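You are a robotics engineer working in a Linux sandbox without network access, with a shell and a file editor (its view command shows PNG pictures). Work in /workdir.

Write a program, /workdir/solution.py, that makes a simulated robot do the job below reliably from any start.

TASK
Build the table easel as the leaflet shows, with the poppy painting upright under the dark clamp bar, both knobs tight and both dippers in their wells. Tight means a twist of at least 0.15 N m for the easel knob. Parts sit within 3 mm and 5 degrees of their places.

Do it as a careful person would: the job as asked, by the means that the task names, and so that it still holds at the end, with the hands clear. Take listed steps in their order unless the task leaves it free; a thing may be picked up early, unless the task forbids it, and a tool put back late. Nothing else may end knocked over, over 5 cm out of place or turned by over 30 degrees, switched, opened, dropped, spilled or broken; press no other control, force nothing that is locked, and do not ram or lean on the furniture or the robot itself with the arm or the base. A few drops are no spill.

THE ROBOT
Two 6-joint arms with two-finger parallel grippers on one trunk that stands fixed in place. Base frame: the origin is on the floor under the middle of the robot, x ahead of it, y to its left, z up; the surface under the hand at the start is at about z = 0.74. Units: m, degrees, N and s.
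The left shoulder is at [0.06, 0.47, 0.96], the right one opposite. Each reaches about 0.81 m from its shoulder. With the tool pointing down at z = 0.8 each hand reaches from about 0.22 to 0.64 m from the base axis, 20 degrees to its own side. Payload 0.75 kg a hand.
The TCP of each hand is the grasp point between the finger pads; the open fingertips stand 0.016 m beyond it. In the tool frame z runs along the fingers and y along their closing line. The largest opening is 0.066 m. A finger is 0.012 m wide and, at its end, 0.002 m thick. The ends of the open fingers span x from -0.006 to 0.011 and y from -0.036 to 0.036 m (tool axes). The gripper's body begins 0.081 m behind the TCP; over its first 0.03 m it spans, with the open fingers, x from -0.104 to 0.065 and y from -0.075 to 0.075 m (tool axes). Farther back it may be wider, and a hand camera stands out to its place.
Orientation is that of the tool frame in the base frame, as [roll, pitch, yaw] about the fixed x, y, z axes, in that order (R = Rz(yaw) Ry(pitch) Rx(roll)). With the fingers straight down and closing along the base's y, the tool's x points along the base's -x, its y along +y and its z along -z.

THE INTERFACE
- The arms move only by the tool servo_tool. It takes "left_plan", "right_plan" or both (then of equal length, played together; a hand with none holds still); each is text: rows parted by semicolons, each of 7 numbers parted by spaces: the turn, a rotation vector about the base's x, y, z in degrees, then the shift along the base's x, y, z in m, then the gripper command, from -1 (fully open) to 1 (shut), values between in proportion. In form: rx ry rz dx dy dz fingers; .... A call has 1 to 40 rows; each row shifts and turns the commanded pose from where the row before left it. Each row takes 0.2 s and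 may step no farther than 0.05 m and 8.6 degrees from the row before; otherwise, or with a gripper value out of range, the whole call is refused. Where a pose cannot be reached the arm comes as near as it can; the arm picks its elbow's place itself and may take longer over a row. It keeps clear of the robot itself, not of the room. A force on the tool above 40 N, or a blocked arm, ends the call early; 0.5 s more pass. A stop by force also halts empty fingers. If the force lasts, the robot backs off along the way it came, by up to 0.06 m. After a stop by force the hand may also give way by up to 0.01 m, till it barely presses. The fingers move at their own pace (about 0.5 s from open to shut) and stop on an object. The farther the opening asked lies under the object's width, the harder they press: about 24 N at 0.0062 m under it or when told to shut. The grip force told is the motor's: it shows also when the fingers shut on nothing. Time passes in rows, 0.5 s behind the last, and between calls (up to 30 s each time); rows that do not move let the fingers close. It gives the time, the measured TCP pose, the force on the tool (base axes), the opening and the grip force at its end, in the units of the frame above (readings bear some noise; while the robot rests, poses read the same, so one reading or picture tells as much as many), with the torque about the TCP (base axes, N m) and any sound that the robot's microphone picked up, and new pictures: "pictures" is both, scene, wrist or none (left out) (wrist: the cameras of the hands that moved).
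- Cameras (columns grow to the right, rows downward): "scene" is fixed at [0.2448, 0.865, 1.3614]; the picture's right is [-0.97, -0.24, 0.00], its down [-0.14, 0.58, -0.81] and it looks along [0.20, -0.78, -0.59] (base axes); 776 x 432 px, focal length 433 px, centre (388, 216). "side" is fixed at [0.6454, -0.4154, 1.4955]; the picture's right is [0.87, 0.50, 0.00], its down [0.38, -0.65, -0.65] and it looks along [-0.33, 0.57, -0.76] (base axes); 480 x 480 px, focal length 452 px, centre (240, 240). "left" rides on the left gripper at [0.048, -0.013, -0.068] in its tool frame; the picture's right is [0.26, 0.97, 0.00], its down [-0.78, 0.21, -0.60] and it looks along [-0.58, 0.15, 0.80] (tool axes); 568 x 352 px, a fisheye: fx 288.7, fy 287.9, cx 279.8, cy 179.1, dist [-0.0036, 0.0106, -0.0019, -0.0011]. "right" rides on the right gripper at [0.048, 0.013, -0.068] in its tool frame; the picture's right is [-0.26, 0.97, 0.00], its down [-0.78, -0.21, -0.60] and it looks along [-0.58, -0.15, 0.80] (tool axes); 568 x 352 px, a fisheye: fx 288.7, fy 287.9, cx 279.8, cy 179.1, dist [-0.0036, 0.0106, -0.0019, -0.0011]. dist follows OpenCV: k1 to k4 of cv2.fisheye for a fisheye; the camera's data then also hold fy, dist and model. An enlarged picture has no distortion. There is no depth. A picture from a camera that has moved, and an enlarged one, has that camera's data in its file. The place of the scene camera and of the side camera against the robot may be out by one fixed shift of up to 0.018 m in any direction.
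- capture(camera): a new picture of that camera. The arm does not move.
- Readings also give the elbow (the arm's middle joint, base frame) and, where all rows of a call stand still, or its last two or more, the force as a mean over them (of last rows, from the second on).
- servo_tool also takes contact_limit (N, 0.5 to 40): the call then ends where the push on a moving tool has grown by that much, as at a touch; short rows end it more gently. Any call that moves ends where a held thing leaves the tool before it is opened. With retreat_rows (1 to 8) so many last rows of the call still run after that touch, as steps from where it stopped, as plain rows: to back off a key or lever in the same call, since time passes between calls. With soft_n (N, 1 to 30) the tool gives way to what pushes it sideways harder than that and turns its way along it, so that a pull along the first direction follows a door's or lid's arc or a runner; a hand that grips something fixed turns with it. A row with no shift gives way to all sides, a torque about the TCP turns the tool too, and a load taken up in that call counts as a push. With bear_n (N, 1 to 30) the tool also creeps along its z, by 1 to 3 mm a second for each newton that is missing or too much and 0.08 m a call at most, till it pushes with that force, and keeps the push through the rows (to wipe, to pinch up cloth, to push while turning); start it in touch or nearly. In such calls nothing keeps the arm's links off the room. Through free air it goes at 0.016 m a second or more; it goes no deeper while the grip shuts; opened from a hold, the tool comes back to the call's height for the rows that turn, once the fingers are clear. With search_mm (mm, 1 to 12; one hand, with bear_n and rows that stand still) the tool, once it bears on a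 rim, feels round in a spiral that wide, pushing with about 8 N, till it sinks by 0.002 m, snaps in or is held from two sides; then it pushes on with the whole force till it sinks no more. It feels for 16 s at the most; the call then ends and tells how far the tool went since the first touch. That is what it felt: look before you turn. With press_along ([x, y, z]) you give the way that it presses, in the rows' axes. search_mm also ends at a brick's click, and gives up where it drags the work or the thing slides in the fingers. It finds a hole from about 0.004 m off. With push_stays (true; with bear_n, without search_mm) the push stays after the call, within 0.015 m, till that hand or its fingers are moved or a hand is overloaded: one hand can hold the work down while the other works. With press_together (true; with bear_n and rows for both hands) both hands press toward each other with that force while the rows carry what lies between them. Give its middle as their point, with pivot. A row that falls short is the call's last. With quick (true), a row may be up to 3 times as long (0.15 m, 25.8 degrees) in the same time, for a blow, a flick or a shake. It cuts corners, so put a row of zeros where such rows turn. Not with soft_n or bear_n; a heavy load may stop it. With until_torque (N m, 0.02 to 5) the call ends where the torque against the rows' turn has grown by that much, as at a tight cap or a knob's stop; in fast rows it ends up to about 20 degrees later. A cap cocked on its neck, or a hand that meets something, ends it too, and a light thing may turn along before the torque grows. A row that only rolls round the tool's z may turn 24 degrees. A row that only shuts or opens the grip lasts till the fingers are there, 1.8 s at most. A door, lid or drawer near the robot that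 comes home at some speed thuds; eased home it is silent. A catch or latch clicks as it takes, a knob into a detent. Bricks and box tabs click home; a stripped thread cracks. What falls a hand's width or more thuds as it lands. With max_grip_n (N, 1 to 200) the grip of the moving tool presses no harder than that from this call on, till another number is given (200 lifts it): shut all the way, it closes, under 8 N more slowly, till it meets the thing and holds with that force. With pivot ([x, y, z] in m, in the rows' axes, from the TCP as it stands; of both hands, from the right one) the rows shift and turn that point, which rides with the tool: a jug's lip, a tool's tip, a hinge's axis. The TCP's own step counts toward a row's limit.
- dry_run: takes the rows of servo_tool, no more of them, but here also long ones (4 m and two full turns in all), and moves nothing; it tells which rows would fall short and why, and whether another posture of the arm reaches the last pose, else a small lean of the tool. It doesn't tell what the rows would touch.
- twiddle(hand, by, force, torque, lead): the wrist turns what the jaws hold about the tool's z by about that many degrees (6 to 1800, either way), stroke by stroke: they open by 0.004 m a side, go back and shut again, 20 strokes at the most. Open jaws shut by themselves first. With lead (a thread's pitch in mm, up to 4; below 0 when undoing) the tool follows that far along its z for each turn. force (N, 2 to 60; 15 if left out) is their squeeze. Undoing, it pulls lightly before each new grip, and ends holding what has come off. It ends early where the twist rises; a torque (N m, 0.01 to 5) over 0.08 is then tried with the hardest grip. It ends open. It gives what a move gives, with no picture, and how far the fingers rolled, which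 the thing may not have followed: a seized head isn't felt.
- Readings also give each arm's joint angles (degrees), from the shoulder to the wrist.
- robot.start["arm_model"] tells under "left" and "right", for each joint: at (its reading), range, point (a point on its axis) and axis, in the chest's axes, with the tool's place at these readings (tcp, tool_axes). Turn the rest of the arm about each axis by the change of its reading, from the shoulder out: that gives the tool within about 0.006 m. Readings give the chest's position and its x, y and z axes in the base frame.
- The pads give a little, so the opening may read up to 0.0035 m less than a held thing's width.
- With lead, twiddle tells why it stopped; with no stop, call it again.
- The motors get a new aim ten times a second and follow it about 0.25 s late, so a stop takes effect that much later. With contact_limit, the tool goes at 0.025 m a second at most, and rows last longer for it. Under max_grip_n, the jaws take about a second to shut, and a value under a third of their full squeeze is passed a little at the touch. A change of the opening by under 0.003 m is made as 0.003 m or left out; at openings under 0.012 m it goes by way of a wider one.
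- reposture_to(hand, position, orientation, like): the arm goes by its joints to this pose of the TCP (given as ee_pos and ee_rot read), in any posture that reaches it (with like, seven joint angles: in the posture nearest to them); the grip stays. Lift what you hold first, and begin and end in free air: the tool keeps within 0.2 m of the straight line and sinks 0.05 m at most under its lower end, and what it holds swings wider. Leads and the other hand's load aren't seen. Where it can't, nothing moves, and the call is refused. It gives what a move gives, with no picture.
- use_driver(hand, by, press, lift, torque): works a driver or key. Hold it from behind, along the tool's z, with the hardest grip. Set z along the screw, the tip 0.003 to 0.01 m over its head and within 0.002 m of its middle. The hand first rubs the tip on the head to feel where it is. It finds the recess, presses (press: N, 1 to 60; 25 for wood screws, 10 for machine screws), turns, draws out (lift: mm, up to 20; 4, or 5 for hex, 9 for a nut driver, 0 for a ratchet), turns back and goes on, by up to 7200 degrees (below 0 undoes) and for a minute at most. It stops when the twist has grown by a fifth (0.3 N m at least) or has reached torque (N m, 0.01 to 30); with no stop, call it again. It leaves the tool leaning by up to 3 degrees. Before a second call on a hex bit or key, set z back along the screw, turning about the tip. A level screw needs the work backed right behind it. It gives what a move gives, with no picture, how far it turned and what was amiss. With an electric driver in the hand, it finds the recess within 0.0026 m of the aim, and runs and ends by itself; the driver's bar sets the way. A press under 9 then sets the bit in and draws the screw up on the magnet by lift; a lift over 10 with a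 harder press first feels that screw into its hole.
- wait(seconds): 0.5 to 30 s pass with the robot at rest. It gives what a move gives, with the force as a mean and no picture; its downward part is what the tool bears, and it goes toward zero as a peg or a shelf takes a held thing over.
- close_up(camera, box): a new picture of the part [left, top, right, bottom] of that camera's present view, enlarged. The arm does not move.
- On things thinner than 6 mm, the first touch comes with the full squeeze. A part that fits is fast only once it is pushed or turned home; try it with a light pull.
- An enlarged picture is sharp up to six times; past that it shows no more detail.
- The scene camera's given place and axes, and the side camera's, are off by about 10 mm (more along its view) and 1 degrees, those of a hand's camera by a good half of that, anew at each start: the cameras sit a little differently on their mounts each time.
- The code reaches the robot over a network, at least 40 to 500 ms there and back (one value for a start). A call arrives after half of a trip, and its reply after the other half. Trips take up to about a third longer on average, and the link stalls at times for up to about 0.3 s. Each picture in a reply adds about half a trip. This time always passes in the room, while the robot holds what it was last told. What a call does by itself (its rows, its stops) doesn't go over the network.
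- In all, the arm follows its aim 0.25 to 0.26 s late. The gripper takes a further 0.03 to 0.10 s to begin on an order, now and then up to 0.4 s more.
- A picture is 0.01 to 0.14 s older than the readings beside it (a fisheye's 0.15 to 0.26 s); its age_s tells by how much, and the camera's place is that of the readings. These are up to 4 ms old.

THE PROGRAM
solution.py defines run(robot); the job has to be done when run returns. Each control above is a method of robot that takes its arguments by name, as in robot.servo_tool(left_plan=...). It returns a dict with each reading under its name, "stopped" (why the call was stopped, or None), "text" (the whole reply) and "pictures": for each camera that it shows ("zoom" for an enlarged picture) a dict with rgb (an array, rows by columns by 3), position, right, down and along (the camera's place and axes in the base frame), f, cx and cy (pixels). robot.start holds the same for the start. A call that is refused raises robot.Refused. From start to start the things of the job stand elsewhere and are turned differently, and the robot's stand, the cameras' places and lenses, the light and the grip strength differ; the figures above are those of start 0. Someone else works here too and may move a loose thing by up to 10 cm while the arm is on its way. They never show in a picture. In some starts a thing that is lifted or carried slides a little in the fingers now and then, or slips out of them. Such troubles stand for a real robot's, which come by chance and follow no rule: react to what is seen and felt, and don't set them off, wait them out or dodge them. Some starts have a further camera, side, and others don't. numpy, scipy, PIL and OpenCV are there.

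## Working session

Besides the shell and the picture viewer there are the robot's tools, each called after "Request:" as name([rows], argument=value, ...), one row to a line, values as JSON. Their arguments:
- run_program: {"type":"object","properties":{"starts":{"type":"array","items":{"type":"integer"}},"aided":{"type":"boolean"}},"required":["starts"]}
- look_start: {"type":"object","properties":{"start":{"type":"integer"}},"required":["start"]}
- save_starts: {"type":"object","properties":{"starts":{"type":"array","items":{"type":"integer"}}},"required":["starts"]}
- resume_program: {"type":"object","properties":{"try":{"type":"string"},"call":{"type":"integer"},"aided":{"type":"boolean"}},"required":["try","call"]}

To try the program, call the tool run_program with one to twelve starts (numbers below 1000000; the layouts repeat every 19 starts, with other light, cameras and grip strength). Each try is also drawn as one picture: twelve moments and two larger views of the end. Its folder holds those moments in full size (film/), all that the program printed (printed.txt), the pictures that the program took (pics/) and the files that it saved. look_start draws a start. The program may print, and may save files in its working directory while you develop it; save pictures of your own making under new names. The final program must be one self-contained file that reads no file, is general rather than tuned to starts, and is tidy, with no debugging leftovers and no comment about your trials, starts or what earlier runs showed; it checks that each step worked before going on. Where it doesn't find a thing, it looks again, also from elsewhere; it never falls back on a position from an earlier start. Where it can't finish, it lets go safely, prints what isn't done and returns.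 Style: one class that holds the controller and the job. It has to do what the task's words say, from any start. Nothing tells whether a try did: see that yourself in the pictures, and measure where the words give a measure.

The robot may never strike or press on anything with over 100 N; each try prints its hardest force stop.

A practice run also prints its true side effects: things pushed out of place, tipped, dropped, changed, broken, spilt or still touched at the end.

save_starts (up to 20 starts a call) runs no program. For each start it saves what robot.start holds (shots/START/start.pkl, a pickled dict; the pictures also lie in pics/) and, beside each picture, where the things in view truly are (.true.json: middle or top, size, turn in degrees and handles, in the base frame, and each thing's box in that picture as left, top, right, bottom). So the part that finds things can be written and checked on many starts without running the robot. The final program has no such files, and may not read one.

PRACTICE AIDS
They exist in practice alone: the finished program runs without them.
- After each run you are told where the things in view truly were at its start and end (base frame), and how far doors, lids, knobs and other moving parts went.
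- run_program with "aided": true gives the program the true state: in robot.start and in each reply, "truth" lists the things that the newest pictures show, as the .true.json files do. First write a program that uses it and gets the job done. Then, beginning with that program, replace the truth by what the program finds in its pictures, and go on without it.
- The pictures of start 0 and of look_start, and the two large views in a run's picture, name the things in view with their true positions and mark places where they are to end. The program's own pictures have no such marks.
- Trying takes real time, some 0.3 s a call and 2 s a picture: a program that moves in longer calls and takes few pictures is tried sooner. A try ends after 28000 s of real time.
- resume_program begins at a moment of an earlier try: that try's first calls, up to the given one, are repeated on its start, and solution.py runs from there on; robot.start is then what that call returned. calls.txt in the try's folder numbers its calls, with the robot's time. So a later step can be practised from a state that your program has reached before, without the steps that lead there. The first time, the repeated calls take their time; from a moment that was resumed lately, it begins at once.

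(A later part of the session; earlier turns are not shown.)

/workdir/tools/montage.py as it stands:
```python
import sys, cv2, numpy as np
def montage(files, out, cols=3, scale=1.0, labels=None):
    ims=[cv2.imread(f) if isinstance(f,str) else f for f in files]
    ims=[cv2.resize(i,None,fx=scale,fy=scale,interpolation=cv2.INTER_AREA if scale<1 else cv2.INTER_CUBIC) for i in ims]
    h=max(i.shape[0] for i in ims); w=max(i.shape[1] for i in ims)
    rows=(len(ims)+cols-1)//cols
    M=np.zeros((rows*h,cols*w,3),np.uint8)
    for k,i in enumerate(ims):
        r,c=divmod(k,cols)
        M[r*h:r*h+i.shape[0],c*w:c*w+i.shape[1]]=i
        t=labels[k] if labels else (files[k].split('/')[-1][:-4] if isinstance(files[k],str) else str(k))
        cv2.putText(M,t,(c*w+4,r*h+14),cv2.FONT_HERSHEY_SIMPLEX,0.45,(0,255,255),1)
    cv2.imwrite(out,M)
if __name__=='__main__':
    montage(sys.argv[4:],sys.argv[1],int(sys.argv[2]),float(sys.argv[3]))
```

```bash
cd /workdir; cd runs/050_start81/pics; python3 /workdir/tools/montage.py /workdir/view/a.png 4 0.7 373_right.png 378_right.png 381_right.png 385_right.png 393_right.png 401_right.png 410_right.png 418_right.png 426_left.png 434_left.png 443_left.png 481_left.png;  python3 /workdir/tools/montage.py /workdir/view/b.png 5 0.5 387_zoom.png 389_zoom.png 395_zoom.png 397_zoom.png 403_zoom.png 406_zoom.png 412_zoom.png 414_zoom.png 420_zoom.png 422_zoom.png 429_zoom.png 431_zoom.png 436_zoom.png 438_zoom.png 449_zoom.png 451_zoom.png 453_zoom.png 455_zoom.png 457_zoom.png 459_zoom.png; ls /workdir/runs/050_start84/pics | grep png | tr '\n' ' '
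```

```text
000_left.png 000_right.png 000_scene.png 000_side.png 003_left.png 006_left.png 010_left.png 016_right.png 020_right.png 023_right.png 028_scene.png 030_side.png 032_zoom.png 035_zoom.png 037_zoom.png 039_zoom.png 041_zoom.png 044_zoom.png 048_left.png 052_left.png 058_right.png 062_right.png 069_left.png 073_left.png 077_left.png 081_left.png 084_left.png 092_left.png 099_left.png 102_left.png 106_left.png 110_left.png 115_left.png 121_left.png 127_left.png 130_left.png 135_left.png 137_zoom.png 140_left.png 145_left.png 147_left.png 151_zoom.png 155_right.png 157_left.png 172_left.png 177_left.png 186_zoom.png 191_left.png 195_left.png 199_left.png 202_left.png 207_left.png 209_left.png 213_zoom.png 216_zoom.png 218_left.png 233_left.png 238_left.png 247_right.png 253_right.png 256_right.png 260_right.png 263_right.png 266_right.png 270_right.png 274_left.png 277_left.png 283_left.png 289_left.png 296_left.png 298_left.png 301_right.png 304_right.png 307_left.png 317_left.png 322_left.png 330_left.png 339_right.png 343_right.png 346_right.png 351_right.png 353_zoom.png 355_zoom.png 359_right.png 361_zoom.png 363_zoom.png 366_right.png 370_right.png 372_right.png 376_zoom.png 379_zoom.png 382_right.png 396_right.png 404_left.png 409_right.png 413_right.png 419_right.png 423_right.png 426_zoom.png 428_zoom.png 433_right.png 435_zoom.png 437_zoom.png 439_right.png 441_zoom.png 443_zoom.png 446_zoom.png 449_zoom.png 453_left.png 456_zoom.png 459_left.png 462_left.png 466_zoom.png 468_zoom.png 470_zoom.png 472_zoom.png 474_zoom.png 477_zoom.png 481_right.png 483_zoom.png 485_zoom.png 487_right.png 489_zoom.png 491_zoom.png 494_zoom.png 497_zoom.png 500_left.png 504_zoom.png 507_left.png 510_zoom.png 514_zoom.png 516_zoom.png 518_zoom.png 520_zoom.png 522_zoom.png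 524_zoom.png 528_right.png 530_zoom.png 532_zoom.png 535_right.png 537_zoom.png 539_zoom.png 542_left.png 545_zoom.png 548_zoom.png 551_zoom.png 554_left.png 557_left.png 562_zoom.png 564_zoom.png 566_zoom.png 568_zoom.png 570_zoom.png 572_zoom.png 576_right.png 578_zoom.png 580_zoom.png 582_right.png 584_zoom.png 586_zoom.png 589_left.png 592_zoom.png 595_zoom.png 599_left.png 602_left.png 605_zoom.png 609_zoom.png 611_zoom.png 613_zoom.png 615_zoom.png 617_zoom.png 619_zoom.png 623_right.png 625_zoom.png 627_zoom.png 629_right.png 631_zoom.png 633_zoom.png 636_left.png 640_left.png 643_zoom.png 646_zoom.png 649_left.png 652_zoom.png 655_right.png 657_zoom.png 659_zoom.png 668_right.png 670_zoom.png 672_zoom.png 679_zoom.png 681_zoom.png 683_zoom.png 685_zoom.png 687_zoom.png 689_zoom.png 692_left.png 695_left.png 699_left.png 702_left.png 707_left.png 710_left.png 715_left.png 718_left.png 723_right.png 725_zoom.png 727_zoom.png 729_right.png 732_zoom.png 734_zoom.png 737_left.png 740_left.png 743_zoom.png 746_zoom.png 749_left.png 752_left.png 756_zoom.png 758_zoom.png 760_zoom.png 762_zoom.png 764_zoom.png 766_zoom.png 770_left.png 774_left.png 779_left.png 782_left.png 786_left.png 790_left.png 795_right.png 797_zoom.png 799_zoom.png 801_right.png 803_zoom.png 805_zoom.png 808_zoom.png 811_zoom.png 814_left.png 817_zoom.png 820_left.png 823_zoom.png 828_zoom.png 830_zoom.png 832_zoom.png 834_zoom.png 836_zoom.png 838_zoom.png 842_right.png 844_zoom.png 846_zoom.png 848_right.png 850_zoom.png 852_zoom.png 855_zoom.png 858_left.png 861_left.png 864_left.png 867_left.png 870_left.png 876_right.png 878_zoom.png 880_zoom.png 889_right.png 891_zoom.png 893_zoom.png 
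```

View /workdir/view/a.png

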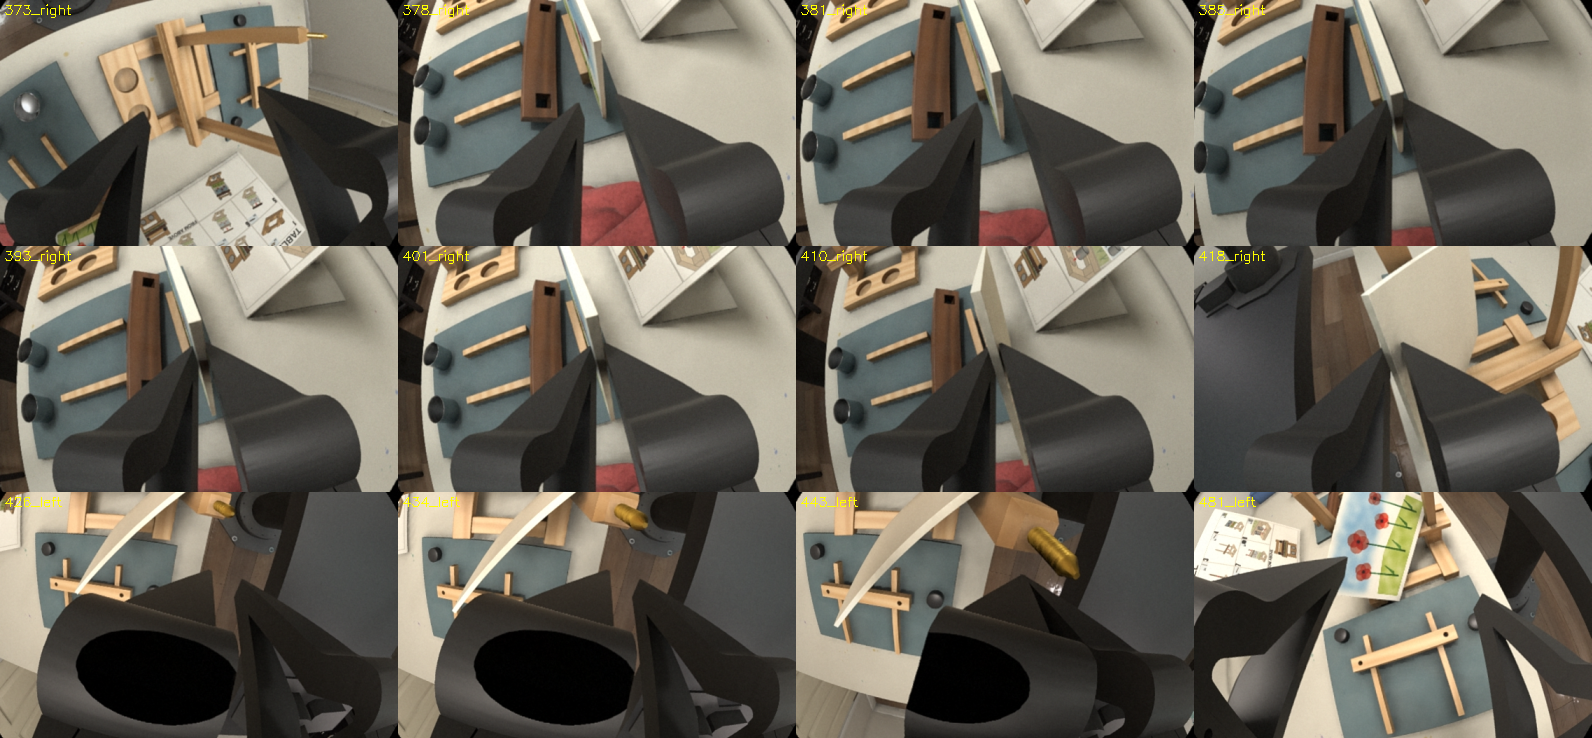

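View /workdir/view/b.png

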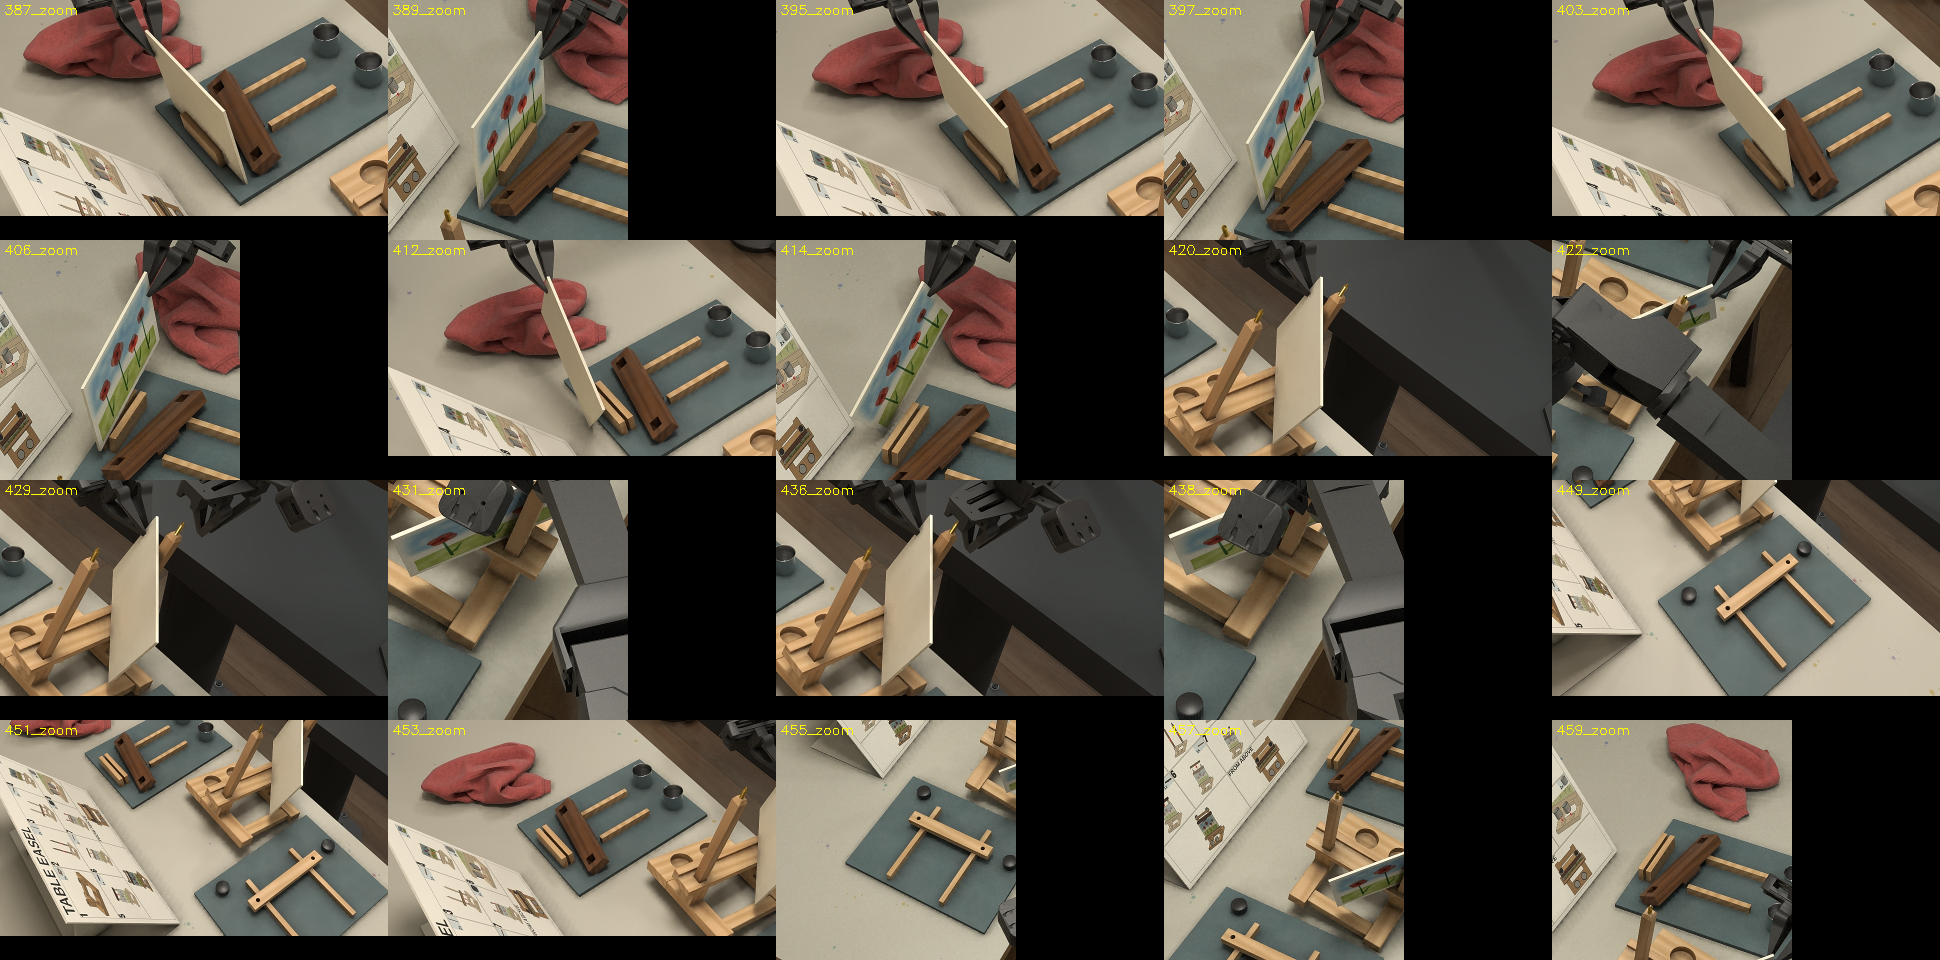

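```bash
cd /workdir; cd runs/050_start84/pics; python3 /workdir/tools/montage.py /workdir/view/a.png 4 0.7 409_right.png 413_right.png 419_right.png 423_right.png 426_zoom.png 428_zoom.png 433_right.png 435_zoom.png 437_zoom.png 439_right.png 446_zoom.png 449_zoom.png 453_left.png 456_zoom.png 459_left.png 462_left.png; cd /workdir; for f in runs/03*/printed.txt runs/04*/printed.txt runs/04*/log.txt; do awk -v f=$f '/pick painting/{print f, $0; c=8; next} c>0 && /closed|load|handover|Setback/{print "      ", substr($0,1,130); c--}' $f; done 2>/dev/null | grep -A8 'skew [-0-9]*[1-9]' | head -150
```

```text
runs/030_start35/printed.txt [272] pick painting right skew 26 merit -0.03 [ 14.   0. 147.] [-0.34 -0.   -0.94]
       [291]   closed [-25.8   0.3   0.1   0.3  -6.7  -1.6] [-24.5   0.8   0.7   0.3  -4.2  -0.3] 12.6 marks None
       [299]   closed [-24.5   0.8   0.7   0.3  -4.2  -0.3] [ -3.4  11.8  -3.2  -1.5   2.  -20.3] 3.6 marks None
       [299]   load meas [ -3.4  11.8  -3.2  -1.5   2.  -20.3] blur 8.5 3.6
       [306]   closed [ -3.4  11.8  -3.2  -1.5   2.  -20.3] [ -4.6   9.8   4.7  -1.1  -2.  -19.4] 3.1 marks None
       [306]   load meas [ -4.6   9.8   4.7  -1.1  -2.  -19.4] blur 2.9 3.1
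       [313]   load meas [-2.  18.4  1.  -1.3 -0.3 -3.6] blur 2.8 3.1
       [313] handover right [-98.  -0. 124.] [ 0.5   0.   -0.87]
       [317]   load meas [-0.8 17.3  0.8 -2.  -0.1 -4.3] blur 5.1 2.8
runs/033_start42/printed.txt [305] pick painting right skew -10 merit 2.65 [  3.  -0. 146.] [ 0.  0. -1.]
       [327]   closed [10.  -0.   0.2 -0.5  1.6 -0.8] [ 8.2 -0.2 -0.1 -0.6  1.3 -0.1] 4.7 marks None
       [335]   closed [ 8.2 -0.2 -0.1 -0.6  1.3 -0.1] [ 0.1  0.1 -0.  -0.9  0.   1.2] 3.0 marks None
       [335]   load meas [ 0.1  0.1 -0.  -0.9  0.   1.2] blur 1.8 3.0
       [342]   load meas [ 0.1  0.2 -0.  -1.1  0.   1.5] blur 2.0 3.0
       [349]   load meas [-0.   0.1  0.  -2.  -0.   1.9] blur 1.4 3.0
       [355]   load meas [ 0.1  0.1  0.2 -1.8 -0.   2.1] blur 1.4 3.0
       [369]   load meas [ 0.4 -0.2  0.6 -1.9 -0.   1.1] blur 1.5 3.0
       [389]   load meas [ 0.3  0.   0.1 -1.9  0.   2.6] blur 1.8 3.0
--
runs/033_start45/printed.txt [338] pick painting right skew 18 merit 2.40 [ -4.   0. 145.] [ 0.17 -0.   -0.98]
       [356]   closed [-17.9   0.1   0.2   1.2  -3.4   0.1] [-15.4   0.2  -0.4   1.5  -2.6   0.9] 7.1 marks None
       [364]   closed [-15.4   0.2  -0.4   1.5  -2.6   0.9] [-0.3 -0.2 -0.1  1.6 -0.3  2.3] 3.2 marks None
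       [364]   load meas [-0.3 -0.2 -0.1  1.6 -0.3  2.3] blur 1.4 3.2
       [372]   load meas [ 0.  -0.1  0.   1.2 -0.1  1.9] blur 1.4 3.2
       [378]   load meas [-0.2 -0.2  0.1  1.2 -0.2  1.9] blur 1.4 3.2
       [388]   load kept [-0.2 -0.2  0.1  1.2 -0.2  2. ] blur 3.5 3.2
       [400]   load kept [-0.2 -0.2  0.1  1.2 -0.2  2. ] blur 6.3 3.2
       Setback: the fingers could not get round the clamp bar
runs/033_start46/printed.txt [363] pick painting right skew 18 merit 1.49 [ -5.   0. 145.] [ 0.34 -0.   -0.94]
       [384]   closed [-17.8  -0.1  -0.   -0.5  -3.4  -0.9] [-15.2  -0.   -0.7  -0.5  -2.7  -0.6] 7.6 marks 20
       [392]   closed [-15.2  -0.   -0.7  -0.5  -2.7  -0.6] [-0.2 -6.3 -0.1  0.2 -0.2  0.7] 3.2 marks None
       [392]   load meas [-0.2 -6.3 -0.1  0.2 -0.2  0.7] blur 3.5 3.2
       [399]   load meas [-0.1 -6.2 -0.1  0.6 -0.2  0.3] blur 1.5 3.2
       [406]   load meas [-0.1 -6.3 -0.1  0.5 -0.1  0.1] blur 1.5 3.2
       [406] handover right [98.  0. 99.] [-0.5  -0.   -0.87]
       [413]   load meas [-0.  -6.3  0.   0.9 -0.2  0.1] blur 2.4 3.2
       [430]   closed [ 0.1 -0.1  0.3 -0.5 -0.6 -1.7] [ 0.4 -0.1  0.4 -0.6 -0.1 -1.6] 3.2 marks 17
--
runs/033_start48/printed.txt [306] pick painting right skew 10 merit 1.57 [ -5.   0. 145.] [ 0.34 -0.   -0.94]
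       [323]   closed [-9.9 -0.3 -0.2  0.4 -1.3  0.7] [-9.2 -0.3 -0.5  1.1 -1.7  0.9] 5.0 marks None
       [331]   closed [-9.2 -0.3 -0.5  1.1 -1.7  0.9] [-0.2 -0.5 -0.1  1.  -0.1  1.7] 3.0 marks None
       [331]   load meas [-0.2 -0.5 -0.1  1.  -0.1  1.7] blur 1.5 3.0
       [338]   load meas [-0.  -0.6 -0.1  1.  -0.1  1.8] blur 1.4 3.0
       [345]   load meas [-0.4 -0.4 -0.2  1.3 -0.2  1.9] blur 1.5 3.1
       [351]   load meas [-0.6 -0.4 -0.3  1.3 -0.2  1.9] blur 1.4 3.1
       [360]   load kept [-0.6 -0.4 -0.3  1.2 -0.2  1.7] blur 3.3 3.1
       [368]   load kept [-0.6 -0.4 -0.3  1.2 -0.2  1.7] blur 6.0 3.1
--
runs/033_start51/printed.txt [284] pick painting right skew -10 merit 0.92 [105.  -0. 118.] [-0.77  0.   -0.64]
       Setback: the fingers could not get round the painting
runs/033_start51/printed.txt [308] pick painting right skew -10 merit 0.61 [105.  -0.  93.] [-0.77  0.   -0.64]
       [327]   closed [10.3 -0.1  0.4 -0.3  0.9  0.6] [ 7.5 -0.1  0.  -0.3  1.3  0.7] 5.1 marks None
       [335]   closed [ 7.5 -0.1  0.  -0.3  1.3  0.7] [ 7.4 -0.6 -2.7 -0.7  0.7  3.4] 4.3 marks None
       [335]   load meas [ 7.4 -0.6 -2.7 -0.7  0.7  3.4] blur 78.5 4.3
       [342]   load meas [  2.3 -11.7  -7.5  -1.6   0.1   5.2] blur 5.6 3.1
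       [349]   load lostmeas [  2.8 -13.7  -7.5   0.9  -0.4   5.2] blur 3.6 3.1
       [349] handover right [ -5.   0. 145.] [ 0.34 -0.   -0.94]
       [359]   load meas [  2.8 -13.7  -7.5   0.9  -0.4   5.2] blur 12.2 3.1
       [382]   closed [ 0.   0.4 -0.1  0.3 -0.7  1. ] [ 0.3  0.3 -0.3 -0.1  0.1  1.6] 3.1 marks None
runs/033_start52/printed.txt [287] pick painting right skew -10 merit 0.93 [105.  -0. 117.] [-0.87  0.   -0.5 ]
       Setback: the fingers could not get round the painting
runs/033_start52/printed.txt [319] pick painting right skew 10 merit 0.59 [101.   0. 123.] [-0.77 -0.   -0.64]
       [339]   closed [-9.9 -0.  -0.1  0.1 -1.8 -1. ] [-9.8  0.  -0.6  0.9 -1.6 -0.7] 5.3 marks 20
       [347]   closed [-9.8  0.  -0.6  0.9 -1.6 -0.7] [-6.7 -2.5  0.4  1.1 -1.4 -2. ] 4.1 marks 24
       [347]   load meas [-6.7 -2.5  0.4  1.1 -1.4 -2. ] blur 82.1 4.1
       [354]   load lostmeas [-2.1 -9.9  3.9  8.5 -0.1 13.3] blur 11.3 2.9
       [354] handover right [ -4.   0. 145.] [ 0.17 -0.   -0.98]
       [362]   load meas [-0.2  9.1 -0.1  0.5  0.1 -0.7] blur 1.9 2.9
       [379]   closed [-0.   0.  -0.1  0.7 -0.5 -0.2] [-0.2  0.1  0.1  0.9 -0.1  0.1] 3.1 marks 16
       [384]   load kept [-0.2  0.1  0.1  0.9 -0.1  0.1] blur 6.6 2.9
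runs/033_start54/printed.txt [298] pick painting right skew -26 merit 0.04 [  5.  -0. 145.] [-0.34  0.   -0.94]
       [317]   closed [26.2 -0.1 -0.3  0.7  3.9  0.4] [25.2  0.2  0.4  0.7  3.9 -0.3] 13.3 marks 22
       Setback: the painting slipped out of the fingers
       Setback: the painting was not found
       Setback: the painting was not found
       Setback: the painting was not found
runs/033_start55/printed.txt [304] pick painting right skew 26 merit 1.72 [ -4.   0. 145.] [ 0.17 -0.   -0.98]
       [321]   closed [-26.    0.1  -0.1   0.3  -3.6   2.3] [-25.3  -0.   -1.1  -0.8  -3.1   3.6] 9.6 marks None
       Setback: the painting slipped out of the fingers
       Setback: the painting was not found
       Setback: the painting was not found
       Setback: the painting was not found
runs/033_start56/printed.txt [313] pick painting right skew 0 merit 2.38 [104.   0. 120.] [-0.98 -0.   -0.17]
       [334]   closed [-0.1  0.1  0.2  1.2  0.6 -0.4] [-0.1  0.1  0.6  1.2 -0.1 -0.3] 3.0 marks 23
       [337]   load kept [-0.1  0.1  0.6  1.2 -0.1 -0.3] blur 3.6 3.0
--
runs/039_start54/printed.txt [298] pick painting right skew -22 merit 0.07 [  9.  -0. 153.] [-0.64  0.   -0.77]
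       [313]   closed [22.2 -0.1 -0.1 -0.3  3.3  2.1] [21.8  0.3  1.8 -0.4  2.9  2.7] 7.8 marks 21
       [319]   closed [21.8  0.3  1.8 -0.4  2.9  2.7] [ 0.4 -4.1  0.4 -0.2 -0.4  4.5] 3.1 marks 18
       [319]   load meas [ 0.4 -4.1  0.4 -0.2 -0.4  4.5] blur 2.2 3.1
       [322]   load kept [ 0.4 -4.1  0.4 -0.2 -0.4  4.5] blur 5.3 3.1
       [325]   load kept [ 0.4 -4.1  0.4 -0.2 -0.4  4.5] blur 7.2 3.1
       [325] handover right [-98.  -0. 124.] [ 0.5   0.   -0.87]
       [330]   load MOVEDmeas [-0.1 -3.9  0.1 -0.5 -0.3  3.7] blur 1.9 3.1
       [349]   closed [-0.1 -0.1  0.1 -1.8 -0.2 -1.8] [-0.3 -0.5 -0.7 -2.8  0.  -2.6] 3.1 marks 24
--
runs/044_start58/printed.txt [301] pick painting right skew 16 merit 0.84 [102.   0. 122.] [-0.87 -0.   -0.5 ]
       [316]   closed [-16.2   0.1   0.1  -0.7  -2.6   1.1] [-14.3   2.5  -6.8  11.   -2.6   0.4] 6.3 marks 16
       [324]   closed [-14.3   2.5  -6.8  11.   -2.6   0.4] [-14.7   9.7  -3.3  -6.6  -2.5   5.3] 5.8 marks 19
       [324]   load meas [-14.7   9.7  -3.3  -6.6  -2.5   5.3] blur 3.5 5.8
       [332]   closed [-14.7   9.7  -3.3  -6.6  -2.5   5.3] [-9.3 15.4 -1.  -5.2 -0.4  7.5] 4.4 marks 20
       [332]   load meas [-9.3 15.4 -1.  -5.2 -0.4  7.5] blur 2.9 4.4
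       [339]   load lostmeas [-9.3 15.4 -1.  -5.2 -0.4  7.5] blur 12.5 3.4
       [339] handover right [ -5.   0. 145.] [ 0.34 -0.   -0.94]
       [346]   load meas [ 1.4 26.   1.3 -1.5 -2.8  6.1] blur 3.7 3.2
runs/044_start59/printed.txt [282] pick painting right skew -16 merit 0.58 [105.  -0. 117.] [-0.87  0.   -0.5 ]
       [297]   closed [16.  -0.3 -0.   0.1  2.4 -0.3] [15.8 -0.1 -0.6  0.1  2.7 -0.3] 6.2 marks None
       [305]   closed [15.8 -0.1 -0.6  0.1  2.7 -0.3] [12.6 -5.1 -0.8  0.8  2.1 -0.6] 5.1 marks None
       [305]   load meas [12.6 -5.1 -0.8  0.8  2.1 -0.6] blur 1.8 5.1
       [313]   closed [12.6 -5.1 -0.8  0.8  2.1 -0.6] [ -0.8 -12.4  -1.    2.7  -0.1  -2.2] 3.0 marks 24
       [313]   load meas [ -0.8 -12.4  -1.    2.7  -0.1  -2.2] blur 1.9 3.0
       [316]   load kept [ -0.8 -12.4  -1.    2.7  -0.1  -2.2] blur 3.8 3.0
       [316] handover right [  2.  -0. 146.] [ 0.17  0.   -0.98]
       [319]   load kept [ -0.8 -12.4  -1.    2.7  -0.1  -2.2] blur 5.1 3.0
runs/044_start60/printed.txt [441] pick painting right skew -10 merit 1.21 [105.  -0. 117.] [-0.87  0.   -0.5 ]
       [456]   closed [10.1  0.1  0.3 -0.8  1.7  0.6] [ 9.2 -2.6  0.8 -1.3  1.6  0.2] 5.0 marks None
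       [464]   closed [ 9.2 -2.6  0.8 -1.3  1.6  0.2] [ 7.5 -5.4 -0.2 -0.3  1.2  0.7] 4.2 marks None
       [464]   load meas [ 7.5 -5.4 -0.2 -0.3  1.2  0.7] blur 2.0 4.2
       [471]   load meas [ 7.5 -5.4 -0.2 -0.3  1.2  0.7] blur 12.1 3.1
       [478]   load meas [ -0.3 -14.    4.3  -6.1   0.9  12. ] blur 5.5 3.1
       [478] handover right [  3.  -0. 146.] [ 0.  0. -1.]
       [486]   load meas [-0.7 -9.7  0.   0.1 -0.   0.2] blur 1.9 3.1
       [502]   closed [-0.1  0.   0.1 -0.4 -0.4  0.9] [-0.1 -0.   0.1 -0.3  0.1 -0.3] 3.1 marks None
--
runs/044_start70/printed.txt [264] pick painting right skew -10 merit 0.94 [105.  -0.  93.] [-0.77  0.   -0.64]
       [280]   closed [ 9.9 -0.3 -0.1  0.2  1.9 -1. ] [ 8.3 -0.5 -0.8  0.3  1.7 -1.4] 4.8 marks None
       [288]   closed [ 8.3 -0.5 -0.8  0.3  1.7 -1.4] [ 7.7 -4.6 -0.8 -0.2  2.   0.1] 3.9 marks 18
       [288]   load meas [ 7.7 -4.6 -0.8 -0.2  2.   0.1] blur 2.1 3.9
       [295]   load lostmeas [  2.3 -13.1   0.1   3.5   0.3  -2.1] blur 1.6 3.3
       [298]   load MOVED [  0.2 -13.7   0.4   3.4  -0.1  -2.8] blur 6.2 3.0
       [298] handover right [ -5.   0. 145.] [ 0.34 -0.   -0.94]
       [304]   load MOVEDmeas [ -0.1 -19.7   0.1   2.4  -0.5  -1.1] blur 1.8 3.0
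       [319]   closed [-0.1 -0.   0.2  1.3  0.2  0.4] [ 0.1  0.2  0.1  0.9  0.1 -0.7] 3.0 marks None
runs/044_start72/printed.txt [376] pick painting right skew 22 merit 1.44 [ -5.   0. 156.] [ 0.17 -0.   -0.98]
       [396]   closed [-22.   -0.2   0.    0.2  -4.6  -0.2] [-19.6   0.4  -0.7  -0.2  -3.2   0.2] 6.6 marks None
       [404]   closed [-19.6   0.4  -0.7  -0.2  -3.2   0.2] [ 1.  -6.3 -0.1  0.5  0.5  1.8] 3.1 marks None
       [404]   load meas [ 1.  -6.3 -0.1  0.5  0.5  1.8] blur 1.5 3.1
       [411]   load meas [ 0.  -7.  -0.1  0.8  0.1  1.2] blur 1.4 3.1
       [418]   load meas [ 0.  -7.  -0.   0.6  0.1  1.2] blur 1.4 3.1
       [426]   load meas [-0.  -7.  -0.   1.1  0.   1.3] blur 1.4 3.1
       [432]   load meas [-0.1 -7.   0.   1.  -0.   1.2] blur 1.4 3.1
       [444]   load meas [-0.1 -7.  -0.   1.2 -0.1  1.2] blur 1.4 3.1
runs/044_start73/printed.txt [377] pick painting right skew -22 merit -0.01 [  9.  -0. 153.] [-0.64  0.   -0.77]
       [393]   closed [21.9  0.1 -0.3  0.5  4.7 -0.2] [21.   0.2  0.7  0.4  3.5 -0.4] 8.9 marks 30
       [401]   closed [21.   0.2  0.7  0.4  3.5 -0.4] [ 3.3 -4.  -7.4 -2.8 -0.3  7.9] 3.1 marks None
       [401]   load meas [ 3.3 -4.  -7.4 -2.8 -0.3  7.9] blur 2.0 3.1
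       [408]   load meas [ 3.3 -4.  -7.4 -2.8 -0.3  7.9] blur 10.3 3.1
       [415]   load meas [ 3.3 -4.  -7.4 -2.8 -0.3  7.9] blur 14.5 3.1
       [415] handover right [-98.  -0.  99.] [ 0.5   0.   -0.87]
       [423]   load meas [ -0.1 -12.7   0.2  -1.5  -0.    1.7] blur 1.6 3.1
```

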